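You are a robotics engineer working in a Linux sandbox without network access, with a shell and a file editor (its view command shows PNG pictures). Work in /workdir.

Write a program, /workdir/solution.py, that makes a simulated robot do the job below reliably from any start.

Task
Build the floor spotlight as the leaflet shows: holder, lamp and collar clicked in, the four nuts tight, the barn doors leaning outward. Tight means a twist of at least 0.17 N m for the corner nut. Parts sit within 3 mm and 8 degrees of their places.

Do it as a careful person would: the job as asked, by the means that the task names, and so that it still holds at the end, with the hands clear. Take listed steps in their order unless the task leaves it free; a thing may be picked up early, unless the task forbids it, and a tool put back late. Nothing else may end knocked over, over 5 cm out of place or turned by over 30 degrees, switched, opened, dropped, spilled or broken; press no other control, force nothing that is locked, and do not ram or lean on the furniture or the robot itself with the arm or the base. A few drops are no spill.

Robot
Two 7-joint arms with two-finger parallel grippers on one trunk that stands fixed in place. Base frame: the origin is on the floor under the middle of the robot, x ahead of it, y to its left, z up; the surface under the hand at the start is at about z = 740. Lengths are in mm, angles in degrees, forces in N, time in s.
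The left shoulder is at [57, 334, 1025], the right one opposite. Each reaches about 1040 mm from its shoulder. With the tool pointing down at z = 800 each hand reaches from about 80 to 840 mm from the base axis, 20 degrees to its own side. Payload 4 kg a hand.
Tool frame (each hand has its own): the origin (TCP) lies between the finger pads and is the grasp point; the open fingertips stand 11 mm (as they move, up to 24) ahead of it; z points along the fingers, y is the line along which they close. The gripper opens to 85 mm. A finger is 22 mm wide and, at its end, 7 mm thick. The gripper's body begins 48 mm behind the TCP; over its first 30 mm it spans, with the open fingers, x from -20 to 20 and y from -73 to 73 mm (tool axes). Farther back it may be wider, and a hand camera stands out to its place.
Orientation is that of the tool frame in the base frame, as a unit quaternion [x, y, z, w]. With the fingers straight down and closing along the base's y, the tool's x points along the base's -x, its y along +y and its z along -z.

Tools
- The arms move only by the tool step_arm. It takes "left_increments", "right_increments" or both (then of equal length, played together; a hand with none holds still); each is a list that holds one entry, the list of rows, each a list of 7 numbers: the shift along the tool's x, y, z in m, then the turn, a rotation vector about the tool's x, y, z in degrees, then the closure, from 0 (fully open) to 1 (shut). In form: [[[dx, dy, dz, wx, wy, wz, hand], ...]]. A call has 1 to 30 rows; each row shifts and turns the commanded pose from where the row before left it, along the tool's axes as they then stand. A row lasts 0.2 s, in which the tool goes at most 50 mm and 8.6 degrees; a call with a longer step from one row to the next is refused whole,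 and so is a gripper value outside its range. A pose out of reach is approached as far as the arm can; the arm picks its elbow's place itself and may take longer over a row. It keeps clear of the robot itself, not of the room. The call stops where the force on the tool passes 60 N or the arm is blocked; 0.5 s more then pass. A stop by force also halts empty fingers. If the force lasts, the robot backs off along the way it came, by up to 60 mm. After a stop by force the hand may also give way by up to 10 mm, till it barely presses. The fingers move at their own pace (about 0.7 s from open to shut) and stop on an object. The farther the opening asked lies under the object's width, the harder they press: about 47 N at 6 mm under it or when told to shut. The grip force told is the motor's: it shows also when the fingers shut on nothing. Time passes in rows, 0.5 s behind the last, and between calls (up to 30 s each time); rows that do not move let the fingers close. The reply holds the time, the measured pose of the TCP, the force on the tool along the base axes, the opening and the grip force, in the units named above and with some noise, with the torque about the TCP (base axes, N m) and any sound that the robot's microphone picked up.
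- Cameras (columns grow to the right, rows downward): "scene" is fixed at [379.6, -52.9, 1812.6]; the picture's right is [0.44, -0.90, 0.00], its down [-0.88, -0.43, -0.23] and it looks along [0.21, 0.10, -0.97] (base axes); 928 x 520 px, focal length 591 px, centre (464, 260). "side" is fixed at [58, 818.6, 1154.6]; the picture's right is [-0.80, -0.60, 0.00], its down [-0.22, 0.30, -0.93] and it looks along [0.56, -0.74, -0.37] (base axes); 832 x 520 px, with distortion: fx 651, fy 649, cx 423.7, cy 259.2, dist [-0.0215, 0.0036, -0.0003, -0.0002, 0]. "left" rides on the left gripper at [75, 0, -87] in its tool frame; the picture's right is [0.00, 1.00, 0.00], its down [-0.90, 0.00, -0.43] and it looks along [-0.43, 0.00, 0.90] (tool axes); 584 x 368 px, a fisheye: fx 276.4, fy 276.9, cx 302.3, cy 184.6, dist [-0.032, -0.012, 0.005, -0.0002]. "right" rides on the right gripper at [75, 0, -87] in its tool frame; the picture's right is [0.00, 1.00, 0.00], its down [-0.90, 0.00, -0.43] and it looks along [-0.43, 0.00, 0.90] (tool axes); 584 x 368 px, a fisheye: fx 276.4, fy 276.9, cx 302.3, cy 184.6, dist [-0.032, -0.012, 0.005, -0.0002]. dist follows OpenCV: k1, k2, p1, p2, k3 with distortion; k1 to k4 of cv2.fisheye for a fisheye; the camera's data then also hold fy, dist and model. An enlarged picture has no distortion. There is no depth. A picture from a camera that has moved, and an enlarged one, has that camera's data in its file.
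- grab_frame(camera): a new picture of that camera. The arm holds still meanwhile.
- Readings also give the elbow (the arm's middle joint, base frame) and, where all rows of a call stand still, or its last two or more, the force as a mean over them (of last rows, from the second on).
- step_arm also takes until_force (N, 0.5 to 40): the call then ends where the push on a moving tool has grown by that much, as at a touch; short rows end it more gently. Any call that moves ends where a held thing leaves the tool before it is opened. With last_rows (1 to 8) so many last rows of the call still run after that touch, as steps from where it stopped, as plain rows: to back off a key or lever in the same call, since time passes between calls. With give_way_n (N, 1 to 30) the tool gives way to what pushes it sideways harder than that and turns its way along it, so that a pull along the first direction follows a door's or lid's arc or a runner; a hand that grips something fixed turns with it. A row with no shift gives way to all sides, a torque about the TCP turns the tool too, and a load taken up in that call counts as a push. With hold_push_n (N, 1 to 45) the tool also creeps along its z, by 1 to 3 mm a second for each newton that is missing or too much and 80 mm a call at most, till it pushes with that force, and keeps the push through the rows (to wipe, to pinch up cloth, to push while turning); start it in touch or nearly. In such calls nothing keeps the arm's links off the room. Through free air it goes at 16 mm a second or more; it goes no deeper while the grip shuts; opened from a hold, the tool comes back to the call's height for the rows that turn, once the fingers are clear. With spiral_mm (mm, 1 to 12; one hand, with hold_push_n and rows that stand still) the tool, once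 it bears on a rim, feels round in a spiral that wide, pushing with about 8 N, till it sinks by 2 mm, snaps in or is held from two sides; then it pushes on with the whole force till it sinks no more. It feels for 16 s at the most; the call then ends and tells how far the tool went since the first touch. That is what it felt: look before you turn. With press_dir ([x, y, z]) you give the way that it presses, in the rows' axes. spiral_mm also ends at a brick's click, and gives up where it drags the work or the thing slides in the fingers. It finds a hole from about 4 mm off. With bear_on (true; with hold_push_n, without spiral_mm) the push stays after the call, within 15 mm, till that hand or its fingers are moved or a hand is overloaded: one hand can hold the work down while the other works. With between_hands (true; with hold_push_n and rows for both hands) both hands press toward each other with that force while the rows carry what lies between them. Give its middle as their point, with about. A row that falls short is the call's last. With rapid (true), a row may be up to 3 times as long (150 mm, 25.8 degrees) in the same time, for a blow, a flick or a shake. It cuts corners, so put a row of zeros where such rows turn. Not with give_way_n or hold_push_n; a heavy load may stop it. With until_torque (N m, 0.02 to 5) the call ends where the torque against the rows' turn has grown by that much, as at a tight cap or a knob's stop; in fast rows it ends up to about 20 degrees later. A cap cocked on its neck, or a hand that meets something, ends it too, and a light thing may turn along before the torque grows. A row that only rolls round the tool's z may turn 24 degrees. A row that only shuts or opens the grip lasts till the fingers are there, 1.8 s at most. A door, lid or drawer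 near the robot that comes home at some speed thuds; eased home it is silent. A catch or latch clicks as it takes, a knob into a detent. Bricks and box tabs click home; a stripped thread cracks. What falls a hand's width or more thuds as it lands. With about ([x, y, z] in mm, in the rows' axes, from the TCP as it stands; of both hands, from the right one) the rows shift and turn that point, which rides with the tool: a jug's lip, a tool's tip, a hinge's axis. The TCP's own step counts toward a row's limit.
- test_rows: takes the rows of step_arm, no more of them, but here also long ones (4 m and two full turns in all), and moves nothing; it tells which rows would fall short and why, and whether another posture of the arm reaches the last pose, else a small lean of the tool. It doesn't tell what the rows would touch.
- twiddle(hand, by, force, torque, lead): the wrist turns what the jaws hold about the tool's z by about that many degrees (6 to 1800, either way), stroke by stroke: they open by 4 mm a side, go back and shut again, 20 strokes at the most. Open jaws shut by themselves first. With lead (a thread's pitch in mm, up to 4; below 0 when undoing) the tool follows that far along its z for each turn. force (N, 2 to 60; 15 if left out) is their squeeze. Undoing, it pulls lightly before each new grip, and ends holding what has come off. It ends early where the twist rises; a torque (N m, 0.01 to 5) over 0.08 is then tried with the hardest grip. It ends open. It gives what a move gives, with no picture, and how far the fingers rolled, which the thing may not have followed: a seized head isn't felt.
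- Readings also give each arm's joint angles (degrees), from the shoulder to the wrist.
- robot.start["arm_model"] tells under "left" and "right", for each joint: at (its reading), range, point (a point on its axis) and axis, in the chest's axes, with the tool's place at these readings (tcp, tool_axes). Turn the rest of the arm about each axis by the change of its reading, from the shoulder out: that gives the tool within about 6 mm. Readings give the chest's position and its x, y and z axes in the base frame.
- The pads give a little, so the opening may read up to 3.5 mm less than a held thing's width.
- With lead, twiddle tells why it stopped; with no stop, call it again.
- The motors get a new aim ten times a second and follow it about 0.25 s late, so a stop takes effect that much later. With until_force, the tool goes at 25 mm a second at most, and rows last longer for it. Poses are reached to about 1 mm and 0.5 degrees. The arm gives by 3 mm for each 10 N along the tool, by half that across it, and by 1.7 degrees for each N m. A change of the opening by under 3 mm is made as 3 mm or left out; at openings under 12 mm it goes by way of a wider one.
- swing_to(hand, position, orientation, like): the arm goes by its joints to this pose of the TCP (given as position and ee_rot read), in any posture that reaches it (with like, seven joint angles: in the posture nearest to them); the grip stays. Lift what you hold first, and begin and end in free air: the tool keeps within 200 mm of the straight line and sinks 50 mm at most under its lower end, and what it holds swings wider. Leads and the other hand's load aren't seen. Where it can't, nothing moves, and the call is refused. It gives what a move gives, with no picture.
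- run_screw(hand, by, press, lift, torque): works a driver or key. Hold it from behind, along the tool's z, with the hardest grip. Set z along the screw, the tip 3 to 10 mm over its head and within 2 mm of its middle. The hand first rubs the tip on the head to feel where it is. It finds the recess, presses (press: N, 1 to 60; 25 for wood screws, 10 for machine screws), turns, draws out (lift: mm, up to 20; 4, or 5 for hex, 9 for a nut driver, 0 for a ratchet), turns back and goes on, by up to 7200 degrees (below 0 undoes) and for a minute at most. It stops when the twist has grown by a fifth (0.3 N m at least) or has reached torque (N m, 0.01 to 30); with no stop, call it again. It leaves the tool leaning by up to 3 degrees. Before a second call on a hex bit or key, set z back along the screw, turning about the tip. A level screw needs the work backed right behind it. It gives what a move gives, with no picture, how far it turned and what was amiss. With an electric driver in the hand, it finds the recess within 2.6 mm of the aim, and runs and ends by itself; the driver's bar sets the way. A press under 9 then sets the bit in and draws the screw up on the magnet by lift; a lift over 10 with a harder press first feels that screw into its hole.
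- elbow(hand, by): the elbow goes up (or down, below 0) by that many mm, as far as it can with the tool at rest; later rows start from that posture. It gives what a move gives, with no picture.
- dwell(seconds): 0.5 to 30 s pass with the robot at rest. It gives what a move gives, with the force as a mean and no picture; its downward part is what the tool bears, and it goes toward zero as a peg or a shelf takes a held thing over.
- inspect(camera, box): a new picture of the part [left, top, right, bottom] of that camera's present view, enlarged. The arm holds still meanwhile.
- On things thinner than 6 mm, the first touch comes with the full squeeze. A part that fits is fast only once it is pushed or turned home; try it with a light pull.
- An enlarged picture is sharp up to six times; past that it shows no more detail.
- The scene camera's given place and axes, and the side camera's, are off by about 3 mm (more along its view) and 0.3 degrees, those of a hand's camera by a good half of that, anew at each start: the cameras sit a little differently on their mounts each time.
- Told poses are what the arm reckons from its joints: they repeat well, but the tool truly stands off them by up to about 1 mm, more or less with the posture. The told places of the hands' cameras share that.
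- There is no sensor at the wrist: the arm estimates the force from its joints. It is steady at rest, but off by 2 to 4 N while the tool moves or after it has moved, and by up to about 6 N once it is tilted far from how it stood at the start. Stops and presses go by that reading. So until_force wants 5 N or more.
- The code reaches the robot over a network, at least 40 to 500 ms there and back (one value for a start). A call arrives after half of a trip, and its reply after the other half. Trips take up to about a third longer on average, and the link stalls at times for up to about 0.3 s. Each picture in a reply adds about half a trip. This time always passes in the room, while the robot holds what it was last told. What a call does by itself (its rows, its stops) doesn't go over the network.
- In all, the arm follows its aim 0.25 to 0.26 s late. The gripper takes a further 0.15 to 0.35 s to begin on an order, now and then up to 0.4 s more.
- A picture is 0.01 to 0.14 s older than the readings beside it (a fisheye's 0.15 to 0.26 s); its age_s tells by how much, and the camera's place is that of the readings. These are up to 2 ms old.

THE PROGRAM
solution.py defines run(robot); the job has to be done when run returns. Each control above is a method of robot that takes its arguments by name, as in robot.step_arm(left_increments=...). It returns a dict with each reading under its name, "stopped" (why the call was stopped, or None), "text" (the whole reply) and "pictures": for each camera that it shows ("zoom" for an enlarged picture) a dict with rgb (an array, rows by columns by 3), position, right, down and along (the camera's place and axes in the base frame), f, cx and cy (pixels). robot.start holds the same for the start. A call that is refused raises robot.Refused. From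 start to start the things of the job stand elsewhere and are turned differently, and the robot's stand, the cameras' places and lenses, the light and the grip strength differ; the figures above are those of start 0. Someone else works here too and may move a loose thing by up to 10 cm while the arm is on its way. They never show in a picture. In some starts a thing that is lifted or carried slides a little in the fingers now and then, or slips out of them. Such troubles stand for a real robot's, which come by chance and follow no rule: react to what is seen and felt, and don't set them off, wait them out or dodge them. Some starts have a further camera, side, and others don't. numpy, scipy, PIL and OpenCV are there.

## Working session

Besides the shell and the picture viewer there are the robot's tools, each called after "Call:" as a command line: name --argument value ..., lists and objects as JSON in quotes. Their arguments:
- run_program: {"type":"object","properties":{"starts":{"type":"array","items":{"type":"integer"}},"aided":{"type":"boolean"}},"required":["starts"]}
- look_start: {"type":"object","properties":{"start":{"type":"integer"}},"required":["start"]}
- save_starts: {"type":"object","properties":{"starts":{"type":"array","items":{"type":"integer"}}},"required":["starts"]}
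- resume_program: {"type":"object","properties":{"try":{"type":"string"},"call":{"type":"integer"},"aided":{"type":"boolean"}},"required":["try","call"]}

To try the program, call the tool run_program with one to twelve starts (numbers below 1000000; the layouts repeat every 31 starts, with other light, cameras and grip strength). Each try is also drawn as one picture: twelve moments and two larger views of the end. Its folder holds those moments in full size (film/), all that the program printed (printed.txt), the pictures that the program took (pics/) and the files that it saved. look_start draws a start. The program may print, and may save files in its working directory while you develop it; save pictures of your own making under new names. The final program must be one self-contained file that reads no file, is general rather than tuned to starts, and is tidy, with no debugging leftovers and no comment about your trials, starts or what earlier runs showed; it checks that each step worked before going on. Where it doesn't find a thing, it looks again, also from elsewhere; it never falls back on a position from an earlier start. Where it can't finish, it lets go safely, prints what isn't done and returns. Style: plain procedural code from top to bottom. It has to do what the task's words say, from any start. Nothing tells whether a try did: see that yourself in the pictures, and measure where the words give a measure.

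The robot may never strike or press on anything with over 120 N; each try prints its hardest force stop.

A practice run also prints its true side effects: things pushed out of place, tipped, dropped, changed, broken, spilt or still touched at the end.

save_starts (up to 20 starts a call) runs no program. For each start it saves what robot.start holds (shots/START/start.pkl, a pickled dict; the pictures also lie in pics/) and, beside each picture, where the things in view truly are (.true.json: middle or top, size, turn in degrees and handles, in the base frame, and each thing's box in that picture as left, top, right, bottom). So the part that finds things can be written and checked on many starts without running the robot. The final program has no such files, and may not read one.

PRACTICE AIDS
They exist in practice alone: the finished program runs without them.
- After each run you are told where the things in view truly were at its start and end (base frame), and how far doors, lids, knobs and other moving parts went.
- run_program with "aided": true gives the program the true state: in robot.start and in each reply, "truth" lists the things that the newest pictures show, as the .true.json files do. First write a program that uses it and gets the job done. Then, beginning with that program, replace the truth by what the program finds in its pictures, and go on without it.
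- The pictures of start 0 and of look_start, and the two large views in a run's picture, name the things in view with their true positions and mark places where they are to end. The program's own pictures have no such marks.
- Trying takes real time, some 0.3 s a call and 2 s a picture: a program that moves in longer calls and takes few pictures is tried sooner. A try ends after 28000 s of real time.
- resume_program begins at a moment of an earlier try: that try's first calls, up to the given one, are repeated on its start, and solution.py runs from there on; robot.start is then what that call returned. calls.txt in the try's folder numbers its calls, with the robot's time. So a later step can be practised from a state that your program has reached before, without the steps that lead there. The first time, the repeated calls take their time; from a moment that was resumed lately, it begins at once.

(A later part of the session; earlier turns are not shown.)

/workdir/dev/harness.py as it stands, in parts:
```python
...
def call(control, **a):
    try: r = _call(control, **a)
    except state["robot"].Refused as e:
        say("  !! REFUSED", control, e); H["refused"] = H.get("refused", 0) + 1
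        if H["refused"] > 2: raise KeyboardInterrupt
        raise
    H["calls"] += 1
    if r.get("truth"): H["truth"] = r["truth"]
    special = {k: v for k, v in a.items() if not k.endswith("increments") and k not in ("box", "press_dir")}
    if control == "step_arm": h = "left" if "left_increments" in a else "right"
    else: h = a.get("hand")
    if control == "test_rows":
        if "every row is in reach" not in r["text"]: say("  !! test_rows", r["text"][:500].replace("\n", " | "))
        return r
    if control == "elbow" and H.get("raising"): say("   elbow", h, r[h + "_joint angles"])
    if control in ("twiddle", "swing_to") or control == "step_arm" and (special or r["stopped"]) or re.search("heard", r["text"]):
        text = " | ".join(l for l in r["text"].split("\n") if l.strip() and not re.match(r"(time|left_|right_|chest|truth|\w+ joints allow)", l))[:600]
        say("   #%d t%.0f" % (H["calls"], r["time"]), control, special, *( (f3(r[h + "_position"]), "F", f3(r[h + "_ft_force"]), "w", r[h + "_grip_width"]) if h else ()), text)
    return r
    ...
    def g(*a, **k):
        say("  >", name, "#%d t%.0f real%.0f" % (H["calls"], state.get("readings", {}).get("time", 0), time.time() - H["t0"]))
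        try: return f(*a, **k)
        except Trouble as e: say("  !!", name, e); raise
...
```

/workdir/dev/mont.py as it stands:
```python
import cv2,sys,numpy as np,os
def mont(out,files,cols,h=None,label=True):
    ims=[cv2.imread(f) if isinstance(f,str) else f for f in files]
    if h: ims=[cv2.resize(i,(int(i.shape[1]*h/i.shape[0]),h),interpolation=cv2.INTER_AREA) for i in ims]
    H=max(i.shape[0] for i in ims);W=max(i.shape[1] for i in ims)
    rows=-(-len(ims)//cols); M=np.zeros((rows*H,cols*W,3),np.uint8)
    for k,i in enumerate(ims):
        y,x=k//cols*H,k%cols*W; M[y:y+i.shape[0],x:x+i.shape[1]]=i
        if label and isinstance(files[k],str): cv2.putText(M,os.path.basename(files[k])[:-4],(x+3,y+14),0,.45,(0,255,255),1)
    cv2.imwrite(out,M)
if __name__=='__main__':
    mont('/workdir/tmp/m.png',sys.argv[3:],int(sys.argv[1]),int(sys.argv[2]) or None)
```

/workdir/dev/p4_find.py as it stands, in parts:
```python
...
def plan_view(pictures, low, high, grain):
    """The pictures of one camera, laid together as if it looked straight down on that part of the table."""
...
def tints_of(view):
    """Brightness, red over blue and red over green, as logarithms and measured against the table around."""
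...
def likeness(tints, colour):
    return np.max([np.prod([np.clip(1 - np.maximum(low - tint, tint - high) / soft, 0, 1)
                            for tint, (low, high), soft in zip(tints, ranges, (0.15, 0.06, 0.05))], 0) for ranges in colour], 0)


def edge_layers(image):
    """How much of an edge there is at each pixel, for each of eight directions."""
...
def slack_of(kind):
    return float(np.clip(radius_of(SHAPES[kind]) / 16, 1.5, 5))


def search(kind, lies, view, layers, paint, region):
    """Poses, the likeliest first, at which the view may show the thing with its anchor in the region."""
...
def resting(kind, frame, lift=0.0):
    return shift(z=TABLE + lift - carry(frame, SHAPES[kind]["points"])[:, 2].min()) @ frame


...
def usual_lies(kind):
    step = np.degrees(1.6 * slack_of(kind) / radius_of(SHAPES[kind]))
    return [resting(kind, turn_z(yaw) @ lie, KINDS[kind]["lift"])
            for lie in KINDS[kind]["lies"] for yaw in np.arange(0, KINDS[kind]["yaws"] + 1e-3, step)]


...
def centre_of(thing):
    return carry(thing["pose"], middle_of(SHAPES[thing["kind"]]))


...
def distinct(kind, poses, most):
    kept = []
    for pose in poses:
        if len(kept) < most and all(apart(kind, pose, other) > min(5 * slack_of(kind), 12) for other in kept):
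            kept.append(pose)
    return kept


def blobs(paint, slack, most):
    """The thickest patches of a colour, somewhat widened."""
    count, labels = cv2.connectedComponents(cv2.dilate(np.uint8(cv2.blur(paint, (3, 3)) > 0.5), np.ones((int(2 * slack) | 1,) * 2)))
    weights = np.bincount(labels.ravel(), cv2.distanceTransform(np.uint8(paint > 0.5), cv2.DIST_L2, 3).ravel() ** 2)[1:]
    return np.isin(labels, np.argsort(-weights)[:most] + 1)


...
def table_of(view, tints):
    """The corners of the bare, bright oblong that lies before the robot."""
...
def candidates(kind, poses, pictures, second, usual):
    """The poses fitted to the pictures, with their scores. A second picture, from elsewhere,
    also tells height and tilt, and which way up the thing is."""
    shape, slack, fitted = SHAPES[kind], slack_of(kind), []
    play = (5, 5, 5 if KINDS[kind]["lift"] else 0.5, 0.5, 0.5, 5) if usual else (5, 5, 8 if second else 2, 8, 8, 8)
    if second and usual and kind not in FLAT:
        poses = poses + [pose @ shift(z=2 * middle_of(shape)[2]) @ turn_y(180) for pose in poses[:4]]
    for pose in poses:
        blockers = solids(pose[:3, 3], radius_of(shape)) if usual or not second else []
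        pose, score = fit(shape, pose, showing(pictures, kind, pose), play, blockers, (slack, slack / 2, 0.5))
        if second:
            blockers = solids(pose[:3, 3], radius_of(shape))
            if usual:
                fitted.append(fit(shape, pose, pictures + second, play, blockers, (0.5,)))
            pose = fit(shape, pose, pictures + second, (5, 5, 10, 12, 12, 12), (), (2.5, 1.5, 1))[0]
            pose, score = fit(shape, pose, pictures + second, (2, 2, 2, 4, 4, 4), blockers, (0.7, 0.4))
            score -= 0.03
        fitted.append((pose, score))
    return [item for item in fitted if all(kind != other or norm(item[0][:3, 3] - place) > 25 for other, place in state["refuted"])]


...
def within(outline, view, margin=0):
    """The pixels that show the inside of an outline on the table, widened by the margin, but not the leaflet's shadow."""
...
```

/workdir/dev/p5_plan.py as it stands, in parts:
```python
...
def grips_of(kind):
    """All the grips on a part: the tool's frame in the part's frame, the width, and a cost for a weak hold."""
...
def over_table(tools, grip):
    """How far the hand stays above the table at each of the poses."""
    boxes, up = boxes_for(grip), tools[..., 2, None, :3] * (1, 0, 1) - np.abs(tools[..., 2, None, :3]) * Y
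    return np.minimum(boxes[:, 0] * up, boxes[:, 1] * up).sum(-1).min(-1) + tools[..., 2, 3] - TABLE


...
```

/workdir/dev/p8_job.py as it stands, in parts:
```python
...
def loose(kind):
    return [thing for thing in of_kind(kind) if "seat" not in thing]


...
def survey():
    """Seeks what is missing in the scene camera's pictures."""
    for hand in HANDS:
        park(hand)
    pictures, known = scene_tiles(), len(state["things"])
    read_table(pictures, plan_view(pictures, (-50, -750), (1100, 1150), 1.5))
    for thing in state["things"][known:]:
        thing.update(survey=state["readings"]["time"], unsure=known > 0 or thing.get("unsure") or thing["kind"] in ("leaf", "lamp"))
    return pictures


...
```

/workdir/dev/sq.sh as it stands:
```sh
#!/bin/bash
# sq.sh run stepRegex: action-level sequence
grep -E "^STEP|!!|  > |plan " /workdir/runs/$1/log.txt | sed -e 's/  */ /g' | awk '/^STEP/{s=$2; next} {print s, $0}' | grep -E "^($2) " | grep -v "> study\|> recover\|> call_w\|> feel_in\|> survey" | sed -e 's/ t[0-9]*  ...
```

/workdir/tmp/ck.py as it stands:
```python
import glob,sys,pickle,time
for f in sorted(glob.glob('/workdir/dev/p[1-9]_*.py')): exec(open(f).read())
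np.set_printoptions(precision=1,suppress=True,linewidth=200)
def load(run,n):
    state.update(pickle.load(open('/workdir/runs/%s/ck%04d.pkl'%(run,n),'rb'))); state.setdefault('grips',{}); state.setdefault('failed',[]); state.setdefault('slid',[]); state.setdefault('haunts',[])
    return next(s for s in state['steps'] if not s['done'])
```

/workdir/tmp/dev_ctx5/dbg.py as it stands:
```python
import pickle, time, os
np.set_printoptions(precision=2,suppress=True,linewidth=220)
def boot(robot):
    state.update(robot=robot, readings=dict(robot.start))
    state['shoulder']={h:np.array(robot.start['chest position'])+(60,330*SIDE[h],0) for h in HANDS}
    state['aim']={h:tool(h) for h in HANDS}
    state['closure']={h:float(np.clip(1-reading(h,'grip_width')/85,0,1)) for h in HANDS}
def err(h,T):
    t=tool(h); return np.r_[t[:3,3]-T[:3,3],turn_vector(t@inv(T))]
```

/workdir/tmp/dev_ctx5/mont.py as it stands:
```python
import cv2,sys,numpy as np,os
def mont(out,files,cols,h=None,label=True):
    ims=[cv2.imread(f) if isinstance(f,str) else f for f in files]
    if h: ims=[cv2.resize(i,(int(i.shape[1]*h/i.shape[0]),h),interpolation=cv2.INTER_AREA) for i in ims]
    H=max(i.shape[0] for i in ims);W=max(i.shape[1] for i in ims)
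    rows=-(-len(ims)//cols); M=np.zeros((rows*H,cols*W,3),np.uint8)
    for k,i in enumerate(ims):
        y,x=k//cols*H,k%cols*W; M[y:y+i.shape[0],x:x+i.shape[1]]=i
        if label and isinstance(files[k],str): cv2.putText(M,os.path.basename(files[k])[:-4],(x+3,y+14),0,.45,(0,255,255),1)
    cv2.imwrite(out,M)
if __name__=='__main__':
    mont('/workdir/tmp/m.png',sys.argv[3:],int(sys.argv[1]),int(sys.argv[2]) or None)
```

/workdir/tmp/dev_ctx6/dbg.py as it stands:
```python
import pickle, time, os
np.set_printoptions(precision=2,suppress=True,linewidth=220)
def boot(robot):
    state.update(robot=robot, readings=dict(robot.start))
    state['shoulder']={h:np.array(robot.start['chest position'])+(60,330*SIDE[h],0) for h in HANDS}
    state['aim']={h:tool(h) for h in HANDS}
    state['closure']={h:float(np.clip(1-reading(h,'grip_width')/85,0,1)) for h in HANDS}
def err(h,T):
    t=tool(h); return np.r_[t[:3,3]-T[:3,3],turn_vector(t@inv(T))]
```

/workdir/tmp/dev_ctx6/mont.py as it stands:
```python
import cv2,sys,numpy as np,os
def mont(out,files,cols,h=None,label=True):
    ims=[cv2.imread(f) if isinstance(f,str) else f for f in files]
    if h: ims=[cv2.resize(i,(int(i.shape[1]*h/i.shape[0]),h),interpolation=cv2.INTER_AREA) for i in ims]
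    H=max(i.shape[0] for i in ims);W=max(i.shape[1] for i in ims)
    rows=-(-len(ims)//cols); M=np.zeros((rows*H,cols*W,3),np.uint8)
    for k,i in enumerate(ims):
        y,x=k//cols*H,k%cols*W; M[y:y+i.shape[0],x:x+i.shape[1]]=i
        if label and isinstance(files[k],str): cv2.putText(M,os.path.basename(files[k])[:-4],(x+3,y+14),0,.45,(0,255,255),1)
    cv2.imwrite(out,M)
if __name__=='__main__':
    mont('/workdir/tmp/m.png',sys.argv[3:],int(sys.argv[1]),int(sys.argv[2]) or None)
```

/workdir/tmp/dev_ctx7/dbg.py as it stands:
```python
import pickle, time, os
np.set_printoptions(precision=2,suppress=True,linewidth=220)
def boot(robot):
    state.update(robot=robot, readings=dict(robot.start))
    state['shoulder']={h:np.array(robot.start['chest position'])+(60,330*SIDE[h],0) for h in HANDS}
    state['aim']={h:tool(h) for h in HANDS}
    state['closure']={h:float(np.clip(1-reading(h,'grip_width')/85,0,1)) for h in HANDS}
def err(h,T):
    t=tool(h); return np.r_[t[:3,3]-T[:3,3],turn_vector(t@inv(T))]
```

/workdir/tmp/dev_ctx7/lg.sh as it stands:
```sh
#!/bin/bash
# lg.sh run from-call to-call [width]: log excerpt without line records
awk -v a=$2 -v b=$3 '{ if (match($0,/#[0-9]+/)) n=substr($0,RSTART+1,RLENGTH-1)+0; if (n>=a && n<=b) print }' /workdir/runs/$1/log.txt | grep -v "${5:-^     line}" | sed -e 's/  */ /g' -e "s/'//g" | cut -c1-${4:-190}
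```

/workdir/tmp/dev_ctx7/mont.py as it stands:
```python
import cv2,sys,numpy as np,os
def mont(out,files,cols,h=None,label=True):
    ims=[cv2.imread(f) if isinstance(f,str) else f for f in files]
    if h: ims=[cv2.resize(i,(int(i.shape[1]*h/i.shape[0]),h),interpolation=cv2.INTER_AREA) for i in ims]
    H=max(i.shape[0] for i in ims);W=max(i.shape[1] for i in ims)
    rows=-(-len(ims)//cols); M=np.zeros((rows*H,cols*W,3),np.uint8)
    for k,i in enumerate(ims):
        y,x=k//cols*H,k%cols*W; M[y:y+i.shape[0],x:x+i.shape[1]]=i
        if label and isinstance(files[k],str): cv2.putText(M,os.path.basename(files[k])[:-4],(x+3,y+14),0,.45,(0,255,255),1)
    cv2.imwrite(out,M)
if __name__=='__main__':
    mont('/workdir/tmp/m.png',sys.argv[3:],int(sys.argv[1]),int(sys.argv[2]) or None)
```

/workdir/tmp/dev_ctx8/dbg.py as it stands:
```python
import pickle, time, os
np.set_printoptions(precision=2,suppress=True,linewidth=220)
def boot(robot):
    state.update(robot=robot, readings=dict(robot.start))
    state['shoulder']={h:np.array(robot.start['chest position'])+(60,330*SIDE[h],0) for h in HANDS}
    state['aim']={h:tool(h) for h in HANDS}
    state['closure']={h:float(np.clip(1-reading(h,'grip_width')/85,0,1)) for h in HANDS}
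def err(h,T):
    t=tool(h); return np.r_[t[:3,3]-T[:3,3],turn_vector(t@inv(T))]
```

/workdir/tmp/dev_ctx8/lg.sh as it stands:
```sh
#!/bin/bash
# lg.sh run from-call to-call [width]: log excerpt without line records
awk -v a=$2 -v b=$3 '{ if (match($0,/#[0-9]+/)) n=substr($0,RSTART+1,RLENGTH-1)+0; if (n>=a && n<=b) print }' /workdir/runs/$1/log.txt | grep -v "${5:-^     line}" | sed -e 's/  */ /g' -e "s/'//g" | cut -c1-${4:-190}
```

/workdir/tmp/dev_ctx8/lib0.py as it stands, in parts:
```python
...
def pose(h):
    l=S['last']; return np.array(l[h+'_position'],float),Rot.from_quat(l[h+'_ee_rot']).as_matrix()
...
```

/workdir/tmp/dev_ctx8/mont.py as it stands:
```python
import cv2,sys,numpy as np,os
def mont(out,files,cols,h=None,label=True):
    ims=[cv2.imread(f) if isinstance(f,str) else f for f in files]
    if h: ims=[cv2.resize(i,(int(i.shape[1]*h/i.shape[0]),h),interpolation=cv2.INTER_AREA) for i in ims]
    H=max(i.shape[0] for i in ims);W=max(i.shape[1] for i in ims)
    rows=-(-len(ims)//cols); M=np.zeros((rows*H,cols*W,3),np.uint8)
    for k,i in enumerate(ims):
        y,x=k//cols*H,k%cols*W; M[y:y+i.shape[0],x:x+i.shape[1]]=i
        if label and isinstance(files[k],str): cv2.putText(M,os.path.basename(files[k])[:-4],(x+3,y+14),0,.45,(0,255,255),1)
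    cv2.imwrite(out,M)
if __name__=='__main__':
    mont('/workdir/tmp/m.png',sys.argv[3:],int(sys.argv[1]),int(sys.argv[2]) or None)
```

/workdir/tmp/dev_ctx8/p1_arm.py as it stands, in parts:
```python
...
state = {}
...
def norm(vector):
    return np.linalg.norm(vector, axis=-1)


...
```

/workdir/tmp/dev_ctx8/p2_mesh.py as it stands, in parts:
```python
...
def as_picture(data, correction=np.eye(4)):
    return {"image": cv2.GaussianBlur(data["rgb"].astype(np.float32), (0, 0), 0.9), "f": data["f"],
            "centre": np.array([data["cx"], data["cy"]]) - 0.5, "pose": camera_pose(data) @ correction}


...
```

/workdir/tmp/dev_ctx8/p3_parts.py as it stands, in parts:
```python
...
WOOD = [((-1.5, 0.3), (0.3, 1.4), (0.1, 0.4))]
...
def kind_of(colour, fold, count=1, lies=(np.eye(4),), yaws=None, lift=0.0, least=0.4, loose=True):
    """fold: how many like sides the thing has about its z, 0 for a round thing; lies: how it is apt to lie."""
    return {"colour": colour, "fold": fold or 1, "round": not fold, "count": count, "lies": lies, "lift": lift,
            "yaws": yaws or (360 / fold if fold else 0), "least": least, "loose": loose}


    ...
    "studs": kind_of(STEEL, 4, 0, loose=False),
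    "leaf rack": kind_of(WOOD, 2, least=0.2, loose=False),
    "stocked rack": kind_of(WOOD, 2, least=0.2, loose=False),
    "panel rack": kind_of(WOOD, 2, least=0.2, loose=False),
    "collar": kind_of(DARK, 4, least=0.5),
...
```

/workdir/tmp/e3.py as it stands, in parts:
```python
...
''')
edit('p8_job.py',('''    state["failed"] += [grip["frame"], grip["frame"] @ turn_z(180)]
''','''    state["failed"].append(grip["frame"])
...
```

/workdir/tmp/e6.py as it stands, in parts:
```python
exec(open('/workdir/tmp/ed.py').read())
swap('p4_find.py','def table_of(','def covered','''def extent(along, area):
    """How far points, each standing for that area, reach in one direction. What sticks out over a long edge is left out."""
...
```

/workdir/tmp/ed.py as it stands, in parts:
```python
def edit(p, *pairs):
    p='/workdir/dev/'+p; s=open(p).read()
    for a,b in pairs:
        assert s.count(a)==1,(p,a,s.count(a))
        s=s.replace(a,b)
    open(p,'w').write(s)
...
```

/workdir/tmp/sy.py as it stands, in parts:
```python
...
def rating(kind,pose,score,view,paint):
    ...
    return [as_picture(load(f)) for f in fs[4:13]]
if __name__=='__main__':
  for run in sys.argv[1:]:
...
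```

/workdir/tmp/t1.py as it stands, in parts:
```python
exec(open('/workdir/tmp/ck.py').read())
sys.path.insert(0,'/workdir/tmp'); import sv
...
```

View /workdir/tmp/m.png

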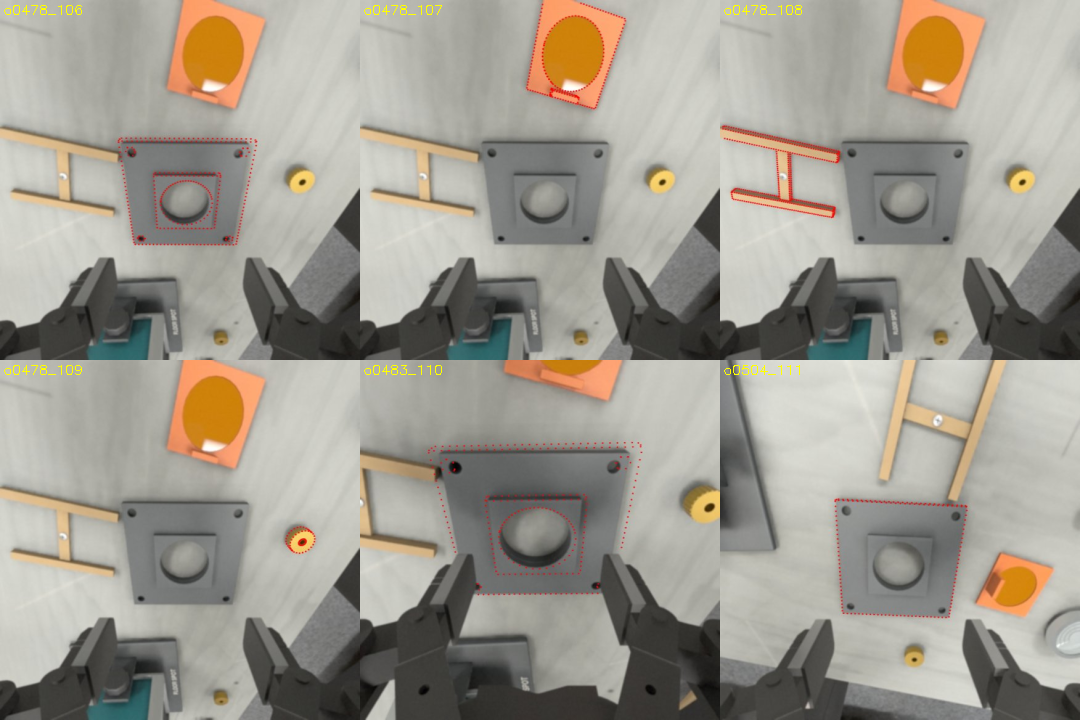

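```bash
cd /workdir; export OMP_NUM_THREADS=1 OPENBLAS_NUM_THREADS=1; sed -n 1,71p dev/p3_parts.py | grep -n -i "panel\|SLOTS\|rack\|chassis\|FLOOR\|post" | cut -c1-240; sed -n 119,139p dev/p3_parts.py; python3 - <<'E'
exec(open('tmp/ck.py').read())
step=load('035_start70',532); t=loose('plain panel')[0]; print(t['pose'])
G=grips_of('plain panel'); print(len(G),[ (round(g['width']),round(g['cost'],1), round(float(over_table(t['pose']@g['frame'],g)),1)) for g in G if g['width']>10])
E
dev/lg.sh 035_start70 385 520 150 "^     line\|travel\|STEP\|elbow\|  > \|chassis" | cut -c1-150 | head -70
```

```text
5:FLOOR, POST_TOP, STUD = 33.6, 114.0, 47.5
16:def chassis_faces():
17:    post = prism([(38, 38), (43, 38), (43, 43), (47.1, 43), (47.1, 38), (52, 38), (52, 52), (38, 52), (38, 47.1),
18:                  (43.02, 47.1), (43.02, 43.02), (38, 43.02)], FLOOR, POST_TOP)
19:    yoke = box(52.1, 55.9, -13, 13, FLOOR, 66) + box(57, 60.7, -15, 15, 8, 69.7) \
21:    return box(-85, 85, -70, 70, 0, 8) + box(-52, 52, -52, 52, 30, FLOOR) + round_about(post) + STUDS \
22:        + round_about(yoke, 2) + lathe([(5.1, FLOOR), (5.1, 40.6)], 16)
25:def rack_faces(half_width, height):
26:    cheeks = [box(-half_width, half_width, y, y + 6, 6, height) for slot in SLOTS for y in (slot - 8.1, slot + 2.1)]
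35:    slot_floor = oblong(15.7, 32.62, 38.1, 10)
36:    pocket = loft([slot_floor, oblong(18.5, 32.6, 41, 8), oblong(18.5, 32.6, 41, 24.6),
37:                   oblong(15.7, 32.62, 38.1, 24.6), slot_floor], ends=False)
48:SLOTS = (-63, -21, 21, 63)
49:STUDS = round_about(moved(shift(STUD, STUD), lathe([(2.95, POST_TOP), (2.95, 130.5), (1.85, 132)], 12)))
50:PANEL = box(-42.3, 42.3, -1.5, 1.5, 0, 79)
53:    "chassis": chassis_faces(),
55:    "stocked rack": rack_faces(35, 30) + sum((moved(shift(0, slot, 6), PANEL) for slot in SLOTS), []),
56:    "panel rack": rack_faces(35, 30),
57:    "leaf rack": rack_faces(25, 20.5),
70:    "louvred panel": PANEL,
71:    "plain panel": PANEL,
# The flat parts, with the way that their faces look.
FLAT = {"louvred panel": Y, "plain panel": Y, "leaf": BLADE_NORMAL}


def painted(kind, shape):
    """Adds the points that bear the thing's telling colour, and the one among them by which it is sought."""
    x, y, z = shape["skin"].T
    paint = shape["skin"][{"chassis": z < 8.1, "lamp": z > 18, "stocked rack": (z < 30) & (np.abs(x) < 36),
                           "filter": np.hypot(x, y) > 24}.get(kind, z < np.inf)][:110]
    if kind == "leaflet":
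        paint = carry(turn_y(28.2), [(-1, side + 8 * np.cos(angle), 46 + 8 * np.sin(angle)) for side in (-148, 158) for angle in range(9)])
    bare = paint if kind in ("leaf", "lamp") else paint[~hidden(Z * 2000, paint, shape)]
    return {**shape, "paint": paint, "anchor": bare[norm(bare - ((78, 62, 8) if kind == "chassis" else bare.mean(0))).argmin()]}


SHAPES = {kind: painted(kind, shape_of(faces)) for kind, faces in FACES.items()}


def step_of(kind, host, seat, entry, yaws=(0,), proud=0.0, push=None, sag=0.0, snug=False):
    """host: the part that guides this one; entry: how far above its seat it first meets the host; proud: how far above
    it the part stays till it is pushed or screwed home; push: the height and the opening of the fingers that click it in;
[[   0.7    0.     0.7  564.1]
 [   0.7    0.    -0.7 -259.5]
 [   0.     1.     0.   741.5]
 [   0.     0.     0.     1. ]]
186 [(79, np.float64(0.9), -370.8), (79, np.float64(1.1), -376.4), (79, np.float64(1.0), -376.4), (79, np.float64(1.8), -373.8), (79, np.float64(1.8), -373.8), (79, np.float64(2.7), -353.8), (79, np.float64(2.8), -353.8), (79, np.float64(3.0), -308.2), (79, np.float64(3.2), -308.2), (79, np.float64(2.4), -241.4), (79, np.float64(2.4), -241.4), (79, np.float64(0.9), -370.8), (79, np.float64(1.1), -376.4), (79, np.float64(1.0), -376.4), (79, np.float64(1.8), -373.8), (79, np.float64(1.8), -373.8), (79, np.float64(2.7), -353.8), (79, np.float64(2.8), -353.8), (79, np.float64(3.0), -308.2), (79, np.float64(3.2), -308.2), (79, np.float64(2.4), -241.4), (79, np.float64(2.4), -241.4)]
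 #387 t524 step_arm {until_force: 8} [594.5 -142.5 919.0] F [3.4 -2.7 -6.3] w 12.4 
 shut right 3.1 F [3.9 -2.5 -6.3]
 plan 6.8 first:right lean180 w3 gap0 gc0.9 taken w3 0.2s
 locate plain panel 0.45 at [578.9 -100.2 900.7] moved [-1.3 0.0 0.7] [0.4 0.7 0.7] o0403_090.jpg 0.1s
 truth off [-5.9 12.2 -9.7] tilt 40 mine 47 yaw -72.0 mine -68
 #406 t554 step_arm {until_force: 8} [594.4 -66.1 931.1] F [2.2 -1.0 -0.9] w 12.4 
 shut left 2.7 F [2.9 -1.1 -1.1]
 plan 0.0 last:left lean17 w3 gap13 gc1.1 0.0s
 locate plain panel 0.48 at [737.4 142.7 936.0] moved [-6.9 8.6 6.9] [6.1 4.8 -1.3] o0430_095.jpg 0.2s
 truth off [1.6 7.3 -8.0] tilt 10 mine 8 yaw -71.0 mine -72
 #432 t594 step_arm {until_force: 8} [747.9 133.8 958.7] F [1.0 -0.4 -0.7] w 2.7 stopped in row 10 (left hand): the force on the tool changed by as mu
 !! put_home the plain panel will not go in
 plan 0.0 last:left lean24 w3 gap7 gc1.1 0.0s
 locate plain panel 0.84 at [745.5 141.2 924.3] moved [1.7 7.1 -5.2] [4.5 -0.9 1.5] o0455_100.jpg 0.6s
 truth off [0.5 -0.2 -2.3] tilt 5 mine 5 yaw -69.0 mine -69
 #457 t628 step_arm {until_force: 8} [746.0 129.9 947.2] F [0.2 -0.1 -0.9] w 2.7 
 #459 t635 step_arm {until_force: 6} [746.1 129.9 863.5] F [-0.3 0.0 2.6] w 2.7 
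 #460 t636 step_arm {until_force: 6} [746.0 129.8 863.6] F [-0.4 -0.2 0.9] w 2.7 stopped in row 3 (left hand): the force on the tool changed by as muc
 #461 t637 step_arm {until_force: 9} [746.1 130.0 863.6] F [-0.4 -0.2 1.0] w 2.7 stopped in row 4 (left hand): the force on the tool changed by as muc
 locate plain panel 0.78 at [745.3 134.7 814.1] moved [0.6 0.2 0.4] [0.0 0.1 -0.0] o0467_103.jpg 0.0s
 truth off [-0.3 -0.7 -0.1] tilt 0 mine 0 yaw -71.0 mine -71
 locate plain panel 0.78 at [745.4 134.4 814.2] moved [0.7 0.2 -1.6] [-0.1 -0.2 -0.1] o0467_104.jpg 0.0s
 truth off [-0.4 -0.4 -0.2] tilt 0 mine 0 yaw -71.0 mine -71
 plan 11.0 first:left lean49 w3 gap12 gc0.9 taken w3 0.2s
 locate plain panel 0.48 at [633.3 278.6 785.0] moved [1.3 0.1 -0.0] [-0.1 1.4 -0.4] o0476_105.jpg 0.1s
 truth off [-0.3 2.4 1.0] tilt 2 mine 176 yaw -86.0 mine -86
 plan 8.0 first:left lean49 w3 gap12 gc0.9 taken w3 0.2s
 locate plain panel 0.92 at [632.8 278.5 785.0] moved [-0.5 -0.0 0.0] [-0.0 0.1 0.0] o0481_106.jpg 0.0s
 truth off [0.2 2.5 1.0] tilt 2 mine 176 yaw -86.0 mine 94
 #483 t666 step_arm {until_force: 8} [629.1 328.1 790.6] F [0.4 1.1 -0.6] w 13.2 
 shut left 2.7 F [0.9 0.4 -0.6]
 plan 6.8 first:left lean180 w3 gap0 gc0.9 taken w3 0.2s
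 locate plain panel 0.73 at [580.1 -100.2 899.8] moved [0.4 0.0 -0.0] [0.0 -0.3 0.1] o0494_107.jpg 0.1s
 truth off [-0.1 -2.8 -3.8] tilt 98 mine 90 yaw -91.0 mine -34
 #497 t690 step_arm {until_force: 8} [580.9 -151.8 899.0] F [1.0 -0.3 -1.7] w 13.2 
 shut right 2.7 F [0.6 -0.3 -1.6]
 plan 0.0 last:right lean45 w3 gap6 gc1.1 0.0s
 #506 t705 step_arm {} [619.4 -167.0 974.8] F [3.1 -0.4 -1.8] w 0.0 heard: thud | stopped in row 10 (right hand): the held thing left the tool; the co
 !! put_home the arm was stopped on its way
 shut right 0.0 F [3.0 -0.5 -1.5]
 !! recover the plain panel is not where it was
```

```bash
cd /workdir; export OMP_NUM_THREADS=1 OPENBLAS_NUM_THREADS=1; cat tmp/sv.py; python3 - <<'E'
exec(open('tmp/ck.py').read())
import os
for n in sorted(int(f[2:6]) for f in os.listdir('runs/035_start71') if f.startswith('ck')):
    load('035_start71',n); s=[(t['kind'][:5],centre_of(t).round().astype(int).tolist()) for t in state['things'] if 'panel' in t['kind'] or 'rack' in t['kind']]
    k=[x[0] for x in s]
    if k!=globals().get('o'): print(n,s)
    o=k
E
python3 dev/mont.py 3 400 runs/035_start71/pics/{300,304,309,313}_zoom.png runs/035_start71/o033[3-9]*.jpg runs/035_start78/o046[0-9]*.jpg 2>&1 | tail -1; ls runs/035_start71/pics | grep -E "^3[01]" | tr '\n' ' '
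```

```text
import glob,json,cv2,pickle,numpy as np
def rundir(i): return glob.glob(f'/workdir/runs/01[012]_start{i}')[0]
def load(f):
    d=json.load(open(f[:-4]+'.json')); d['rgb']=cv2.imread(f)[...,::-1].copy(); return d
def survey_data(i):
    r=rundir(i); fs=sorted(glob.glob(r+'/pics/*.png')); k=max(j for j,f in enumerate(fs) if f.endswith('_scene.png'))
    return fs[k],fs[k+1:k+10],fs[k+10:],pickle.load(open(r+'/truth.pkl','rb'))
def pic(run,n):
    calls=[int(l.split()[0]) for l in open(f'/workdir/runs/{run}/calls.txt') if 'inspect' in l]
    fs=sorted(glob.glob(f'/workdir/runs/{run}/pics/*_zoom.png'),key=lambda f:int(f.split('/')[-1].split('_')[0]))
    return load(fs[calls.index(n)-len(calls)])
29 [('leaf ', [484, 339, 750]), ('panel', [437, 475, 755]), ('plain', [461, 352, 788]), ('plain', [546, 349, 799])]
296 [('leaf ', [491, 338, 750]), ('panel', [444, 475, 755]), ('plain', [468, 351, 788]), ('plain', [553, 349, 799]), ('louvr', [421, 340, 801])]
305 [('leaf ', [491, 338, 750]), ('panel', [444, 475, 755]), ('plain', [468, 351, 788]), ('plain', [553, 349, 799]), ('louvr', [293, 279, 752]), ('louvr', [423, 345, 801])]
315 [('leaf ', [491, 338, 750]), ('panel', [444, 475, 755]), ('plain', [468, 351, 788]), ('plain', [553, 349, 799]), ('louvr', [423, 345, 801])]
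341 [('leaf ', [491, 338, 750]), ('panel', [446, 474, 755]), ('plain', [467, 351, 788]), ('plain', [553, 349, 799])]
362 [('leaf ', [491, 338, 750]), ('panel', [446, 474, 755]), ('plain', [467, 351, 788]), ('plain', [553, 349, 799]), ('louvr', [644, -84, 800])]
373 [('leaf ', [491, 338, 750]), ('panel', [446, 474, 755]), ('plain', [467, 351, 788]), ('plain', [553, 349, 799])]
396 [('leaf ', [491, 338, 750]), ('panel', [446, 474, 755]), ('plain', [467, 351, 788]), ('plain', [553, 349, 799]), ('louvr', [645, -84, 799])]
407 [('leaf ', [491, 338, 750]), ('panel', [446, 474, 755]), ('plain', [467, 351, 788]), ('plain', [553, 349, 799])]
438 [('leaf ', [491, 338, 750]), ('panel', [446, 474, 755]), ('plain', [467, 351, 788]), ('plain', [553, 349, 799]), ('louvr', [258, 600, 743])]
448 [('leaf ', [491, 338, 750]), ('panel', [446, 474, 755]), ('plain', [467, 351, 788]), ('plain', [553, 349, 799])]
478 [('leaf ', [491, 338, 750]), ('panel', [446, 474, 755]), ('plain', [467, 351, 788]), ('plain', [553, 349, 799]), ('louvr', [256, 591, 741])]
488 [('leaf ', [491, 338, 750]), ('panel', [446, 474, 755]), ('plain', [467, 351, 788]), ('plain', [553, 349, 799])]
584 [('leaf ', [491, 338, 750]), ('panel', [446, 474, 755]), ('plain', [467, 351, 788]), ('plain', [553, 349, 799]), ('louvr', [977, 571, 785])]
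585 [('leaf ', [491, 338, 750]), ('panel', [446, 474, 755]), ('plain', [467, 351, 788]), ('plain', [553, 349, 799])]
615 [('leaf ', [491, 338, 750]), ('panel', [446, 474, 755]), ('plain', [467, 351, 788]), ('plain', [553, 349, 799]), ('louvr', [255, 627, 742])]
AttributeError: 'NoneType' object has no attribute 'shape'
300_zoom.json 300_zoom.png 304_zoom.json 304_zoom.png 307_zoom.json 307_zoom.png 311_zoom.json 311_zoom.png 319_zoom.json 319_zoom.png 
```

```bash
cd /workdir; export OMP_NUM_THREADS=1 OPENBLAS_NUM_THREADS=1; cat tmp/sy.py | head -40; cat > tmp/r2.py <<'E'
import sys; runs=sys.argv[1:]
exec(open('/workdir/tmp/ck.py').read()); import json,os
def pic(f):
    d=json.load(open(f[:-4]+'.json')); d['rgb']=cv2.imread(f)[...,::-1].copy(); return as_picture(d)
def tiles(run):
    fs=sorted(glob.glob(f'/workdir/runs/{run}/pics/*_zoom.png'),key=lambda f:int(f.split('/')[-1].split('_')[0]))
    return [pic(f) for f in [f for f in fs[:30] if json.load(open(f[:-4]+'.json'))['position'][2]>1600][:9]]
if __name__=='__main__':
 for run in runs:
    state.clear(); state.update(things=[],refuted=[],haunts=[]); ps=tiles(run); view=plan_view(ps,(-50,-750),(1100,1150),1.5); tints=tints_of(view); state['table']=table_of(view,tints)
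    free=within(state['table'],view); layers=edge_layers(view['image']); out=[]
    for kind in ('leaf rack','stocked rack'):
        paint=likeness(tints,WOOD)*free; poses=distinct(kind,search(kind,usual_lies(kind),view,layers,paint,blobs(paint,slack_of(kind),10)),11)
        f=[(rating(kind,p,s,view,paint),s,p) for p,s in candidates(kind,poses,ps,[],True)]; f.sort(key=lambda x:-x[0]); kept=[]
        for r,s,p in f:
            if all(norm(p[:2,3]-q[2][:2,3])>70 for q in kept): kept.append((r,s,p))
        out.append(kind[:4]+' '+' '.join('%.2f/%.2f@%d,%d'%(r,s,*p[:2,3]) for r,s,p in kept[:2]))
    print(run[:3],run[9:],' | '.join(out),flush=True)
E
python3 tmp/r2.py $(ls runs | grep "^035") > tmp/a.txt & python3 tmp/r2.py $(ls runs | grep "^03[01]") > tmp/b.txt; wait; cat tmp/a.txt tmp/b.txt
```

```text
import glob,sys
for f in sorted(glob.glob('/workdir/dev/p[1-9]_*.py'))+['/workdir/dev/dbg.py']: exec(open(f).read())
sys.path.insert(0,'/workdir/tmp'); from sv import load
_rating=rating; best=[]
def rating(kind,pose,score,view,paint):
    r=_rating(kind,pose,score,view,paint); best.append((r,score,kind,tuple(pose[:3,3].round()))); return r
_fm=find_missing
def find_missing(*a):
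    best.clear(); t0=time.time(); _fm(*a); print('    ',a[-2:],[(k,'%.2f %.2f %s %s'%max(b for b in best if b[2]==k)) for k in {b[2] for b in best} if k in missing()+['lamp']],'%.1fs'%(time.time()-t0))
def tiles(run,k=0):
    fs=sorted(glob.glob(f'/workdir/runs/{run}/pics/*_zoom.png'),key=lambda f:int(f.split('/')[-1].split('_')[0]))
    return [as_picture(load(f)) for f in fs[4:13]]
if __name__=='__main__':
  for run in sys.argv[1:]:
    state.clear(); state.update(things=[],refuted=[],hints=[]); pictures=tiles(run)
    read_table(pictures, plan_view(pictures, (-50, -750), (1100, 1150), 1.5)); print(run,missing(),[(round(h[0],2),h[1],h[2].round()) for h in state['hints'] if h[1] in missing()])
035 65 leaf 0.49/0.50@337,655 0.33/0.42@430,559 | stoc 0.80/0.86@425,567 0.14/0.17@337,657
035 66 leaf 0.46/0.49@407,520 0.32/0.38@476,405 | stoc 0.61/0.69@465,412
035 67 leaf 0.49/0.52@617,322 0.32/0.42@650,191 | stoc 0.77/0.83@649,201 0.23/0.30@619,332
035 70 leaf 0.43/0.46@535,368 0.21/0.28@576,261 | stoc 0.35/0.44@576,251 0.18/0.22@541,379
035 71 leaf 0.46/0.55@483,339 0.42/0.49@443,465 | stoc 0.65/0.75@482,348
035 72 leaf 0.50/0.52@516,440 0.27/0.34@556,311 | stoc 0.74/0.80@555,321 0.24/0.32@508,450
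035 78 leaf 0.49/0.59@298,580 0.47/0.50@195,665 | stoc 0.58/0.77@292,588 0.23/0.27@187,671
035 81 leaf 0.57/0.58@619,239 0.43/0.52@643,108 | stoc 0.79/0.85@643,118 0.21/0.26@618,249
035 82 leaf 0.49/0.51@509,234 0.18/0.21@529,112 | stoc 0.50/0.57@525,111 0.12/0.15@521,244
035 84 leaf 0.38/0.48@642,138 0.38/0.43@638,254 | stoc 0.48/0.50@639,129
035 85 leaf 0.54/0.55@577,281 0.44/0.52@586,148 | stoc 0.75/0.80@587,158
035 86 leaf 0.51/0.52@620,243 0.32/0.39@632,110 | stoc 0.70/0.76@634,119 0.15/0.19@619,248
030 0 leaf 0.52/0.53@480,372 0.32/0.40@543,254 | stoc 0.77/0.81@541,263
030 1 leaf 0.43/0.46@596,221 0.16/0.25@599,113 | stoc 0.52/0.63@595,99 0.14/0.17@598,234
030 13 leaf 0.50/0.51@485,541 0.34/0.41@546,421 | stoc 0.75/0.81@544,431
030 16 leaf 0.43/0.46@188,652 0.24/0.33@283,588 | stoc 0.40/0.45@289,580 0.17/0.20@185,663
030 17 leaf 0.49/0.51@456,418 0.36/0.44@517,298 | stoc 0.78/0.86@515,308
030 19 leaf 0.40/0.42@616,231 0.24/0.32@646,99 | stoc 0.58/0.63@646,111 0.15/0.19@617,241
030 21 leaf 0.50/0.51@540,216 0.29/0.37@567,84 | stoc 0.74/0.82@567,94 0.17/0.22@546,226
030 24 leaf 0.50/0.51@631,239 0.38/0.47@642,126 | stoc 0.52/0.55@640,116 0.13/0.16@629,250
030 27 leaf 0.50/0.52@382,464 0.34/0.44@445,345 | stoc 0.59/0.69@442,355 0.18/0.22@384,468
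030 3 leaf 0.48/0.50@333,656 0.34/0.43@425,560 | stoc 0.77/0.83@420,568 0.15/0.18@330,656
030 5 leaf 0.51/0.53@623,322 0.39/0.49@651,193 | stoc 0.74/0.80@650,203 0.18/0.24@618,331
030 8 leaf 0.50/0.53@532,373 0.35/0.47@569,246 | stoc 0.59/0.71@568,256 0.23/0.29@531,382
031 1 leaf 0.43/0.46@596,221 0.15/0.25@599,113 | stoc 0.52/0.63@595,99 0.13/0.16@587,237
031 10 leaf 0.43/0.45@516,438 0.26/0.33@555,310 | stoc 0.50/0.59@550,320 0.14/0.17@503,443
031 16 leaf 0.43/0.47@188,652 0.24/0.33@283,588 | stoc 0.40/0.45@289,580 0.17/0.20@185,663
031 20 leaf 0.45/0.49@525,230 0.18/0.24@550,94 | stoc 0.44/0.53@535,109 0.14/0.16@530,240
031 21 leaf 0.50/0.51@540,216 0.29/0.37@567,84 | stoc 0.74/0.82@567,94 0.17/0.21@546,226
031 22 leaf 0.42/0.46@635,255 0.23/0.29@639,140 | stoc 0.67/0.73@636,131
031 23 leaf 0.46/0.48@572,294 0.32/0.37@599,178 | stoc 0.33/0.44@587,170 0.19/0.22@578,304
031 24 leaf 0.50/0.51@631,239 0.37/0.46@642,126 | stoc 0.52/0.55@640,116 0.13/0.16@626,250
031 3 leaf 0.48/0.49@335,657 0.34/0.43@425,560 | stoc 0.77/0.83@420,568 0.14/0.18@330,656
031 4 leaf 0.46/0.47@390,516 0.35/0.45@454,399 | stoc 0.77/0.83@451,408
031 5 leaf 0.51/0.52@623,322 0.40/0.49@651,193 | stoc 0.73/0.79@650,203 0.18/0.23@618,331
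031 9 leaf 0.39/0.46@448,454 0.31/0.37@496,329 | stoc 0.65/0.73@487,337
```

```bash
cd /workdir; python3 - <<'E'
exec(open('tmp/ed.py').read())
edit('p3_parts.py',('''    "leaf rack": kind_of(WOOD, 2, least=0.2, loose=False),
    "stocked rack": kind_of(WOOD, 2, least=0.2, loose=False),
''','''    "stocked rack": kind_of(WOOD, 2, least=0.27, loose=False),
    "leaf rack": kind_of(WOOD, 2, least=0.2, loose=False),
'''))
edit('p8_job.py',('''or thing["kind"] in ("leaf", "lamp"))
    return pictures''','''or thing["kind"] in ("leaf", "lamp", "mount"))
    return pictures'''))
edit('p4_find.py',('''    return [item for item in fitted if all(kind != other or norm(item[0][:3, 3] - place) > 25 for other, place in state["refuted"])]''',
'''    return [(pose, score - max(0, (resting(kind, pose) - pose)[2, 3] - 2.5) / 15) for pose, score in fitted
            if all(kind != other or norm(pose[:3, 3] - place) > 25 for other, place in state["refuted"])]'''),
('''"""The poses fitted to the pictures, with their scores. A second picture, from elsewhere,
    also tells''','''"""The poses fitted to the pictures, with their scores, less for sinking into the table. A second picture, from elsewhere,
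    also tells'''))
E
dev/lg.sh 035_start72 418 460 150 "^     line\|travel\|STEP\|elbow\|  > " | cut -c1-130| head -34;  dev/lg.sh 035_start78 447 480 150 "^     line\|travel\|STEP\|elbow\|  > " | cut -c1-130 | head -22; dev/sq.sh 035_start65 "4|5" 700
```

```text
 locate plain panel 0.55 at [614.1 324.6 791.5] moved [0.4 0.0 -0.0] [0.0 -0.4 -0.4] o0420_097.jpg 0.3s
 truth off [0.9 -1.6 -5.5] tilt 0 mine 45 yaw -87.0 mine 94
 plan -0.4 first:left lean45 w3 gap22 gc0.7 last:left lean0 w3 gap16 gc0.7 1.2s
 locate plain panel 0.53 at [614.0 324.6 791.5] moved [-0.1 -0.0 0.0] [0.0 -0.3 -0.3] o0425_098.jpg 0.1s
 truth off [1.0 -1.6 -5.5] tilt 0 mine 45 yaw -87.0 mine -87
 #427 t691 step_arm {until_force: 8} [613.4 354.4 825.8] F [1.2 -1.9 1.7] w 12.8 stops so far: 1, the hardest at 60 N
 shut left 2.9 F [2.3 -2.2 1.5]
 plan 0.0 last:left lean0 w3 gap16 gc0.7 0.0s
 locate chassis 0.67 at [611.9 158.2 805.2] moved [1.2 0.3 0.1] [0.2 -0.2 0.1] o0438_099.jpg 0.1s
 locate chassis 0.68 at [611.8 158.2 805.2] moved [-0.1 0.1 -0.0] [-0.0 -0.1 0.0] o0440_100.jpg 0.1s
 locate chassis 0.79 at [610.8 157.6 805.2] moved [-1.1 -0.6 -0.0] [-0.1 0.1 -0.1] o0445_101.jpg 0.1s
 locate chassis 0.64 at [610.8 157.5 806.2] moved [-1.0 -0.8 0.9] [-0.1 0.0 -0.0] o0447_102.jpg 0.1s
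 locate plain panel 0.23 at [565.5 155.0 930.3] moved [0.4 -1.2 0.2] [-1.9 1.4 -0.9] o0447_103.jpg 0.2s
 truth off [0.5 -14.0 -16.3] tilt 45 mine 2 yaw 94.0 mine 92
 #449 t729 step_arm {until_force: 8} [566.7 160.0 946.2] F [-0.4 -0.1 5.1] w 2.9 stops so far: 1, the hardest at 60 N
 #451 t732 step_arm {until_force: 6} [567.1 160.9 945.6] F [-0.7 -0.6 2.0] w 2.9 stops so far: 1, the hardest at 60 N | stopped in
 #453 t735 step_arm {until_force: 6} [567.2 160.1 946.1] F [-1.1 -0.7 2.1] w 2.9 stops so far: 1, the hardest at 60 N | stopped in
 #455 t738 step_arm {until_force: 6} [568.0 160.3 945.7] F [-0.8 0.0 1.5] w 2.9 stops so far: 1, the hardest at 60 N | stopped in 
 #457 t740 step_arm {until_force: 6} [567.2 159.7 946.2] F [0.2 0.0 2.0] w 2.9 stops so far: 1, the hardest at 60 N | stopped in r
 #459 t743 step_arm {until_force: 6} [565.9 159.2 946.2] F [1.2 -0.3 1.4] w 3.2 stops so far: 1, the hardest at 60 N | stopped in 
 plan 0.0 last:left lean0 w3 gap16 gc0.7 0.0s
 locate chassis 0.67 at [440.0 471.9 805.0] moved [0.9 -0.2 -0.6] [0.1 -0.0 -0.0] o0457_085.jpg 0.2s
 locate chassis 0.70 at [440.1 471.9 805.0] moved [0.1 0.0 0.0] [0.0 -0.0 -0.0] o0459_086.jpg 0.1s
 locate chassis 0.76 at [439.2 472.6 805.5] moved [-0.8 0.7 0.5] [0.0 -0.0 0.0] o0464_087.jpg 0.1s
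 locate chassis 0.67 at [439.4 472.3 805.7] moved [-0.7 0.4 0.7] [-0.0 0.0 0.1] o0466_088.jpg 0.1s
 locate louvred panel 0.34 at [404.7 442.2 928.4] moved [0.4 -1.1 -1.7] [-4.2 -2.2 -4.7] o0466_089.jpg 0.2s
 truth off [-11.7 13.8 3.6] tilt 26 mine 5 yaw 129.0 mine -56
 #468 t771 step_arm {until_force: 8} [407.2 441.7 944.0] F [0.3 0.3 0.8] w 2.7 
 #470 t775 step_arm {until_force: 6} [408.0 440.5 930.5] F [0.8 -0.4 0.2] w 3.1 stopped in row 11 (left hand): the force on the to
 #471 t777 step_arm {until_force: 9} [407.6 441.4 930.5] F [1.2 0.9 -0.3] w 3.1 stopped in row 3 (left hand): the force on the too
 !! put_home the louvred panel will not go in
 plan 0.0 last:left lean0 w3 gap16 gc0.7 0.0s
 locate chassis 0.68 at [440.2 471.9 805.2] moved [0.1 0.0 0.2] [0.0 -0.0 0.0] o0487_090.jpg 0.2s
 locate chassis 0.71 at [440.1 472.0 805.2] moved [-0.1 0.1 0.1] [0.0 -0.0 0.0] o0489_091.jpg 0.1s
 locate chassis 0.75 at [439.1 472.4 805.5] moved [-1.0 0.4 0.2] [0.0 0.0 0.0] o0494_092.jpg 0.2s
 locate chassis 0.66 at [439.4 472.4 805.8] moved [-0.7 0.3 0.5] [-0.0 0.0 0.0] o0496_093.jpg 0.1s
 locate louvred panel 0.32 at [405.6 442.2 927.7] moved [0.7 -1.2 -1.7] [-4.0 -2.2 -4.8] o0496_094.jpg 0.2s
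 truth off [-11.6 13.8 3.3] tilt 27 mine 5 yaw 129.0 mine -55
plan 1.8 l L0 w3 g17 gc0.7 last:l L0 w3 g16 gc0.7;refine #272;plan -1.2 l L0 w3 g17 gc0.7 last:l L0 w3 g16 gc0.7;pick_up #274;plan 0.0 last:l L0 w3 g17 gc0.7;put_home #283;!! will not go in;plan 0.0 last:l L0 w3 g17 gc0.7;put_home #313;!! will not go in;plan 0.0 last:l L0 w3 g17 gc0.7;put_home #343;put_aside #373;set_down #373;!! will not go in;plan 1.8 l L0 w3 g17 gc0.7 last:l L0 w3 g16 gc0.7;refine #383;plan -1.2 l L0 w3 g17 gc0.7 last:l L0 w3 g16 gc0.7;pick_up #385;plan 0.0 last:l L0 w3 g16 gc0.7;put_home #394;check_seat #419;plan 1.8 l L0 w3 g17 gc0.7 last:l L0 w3 g16 gc0.7;refine #430;!! is not where it was;make_sure #442;plan 16.4 l L18 w79 g4 gc1.8 taken w3;refine #454;plan 13.3 l L18
```

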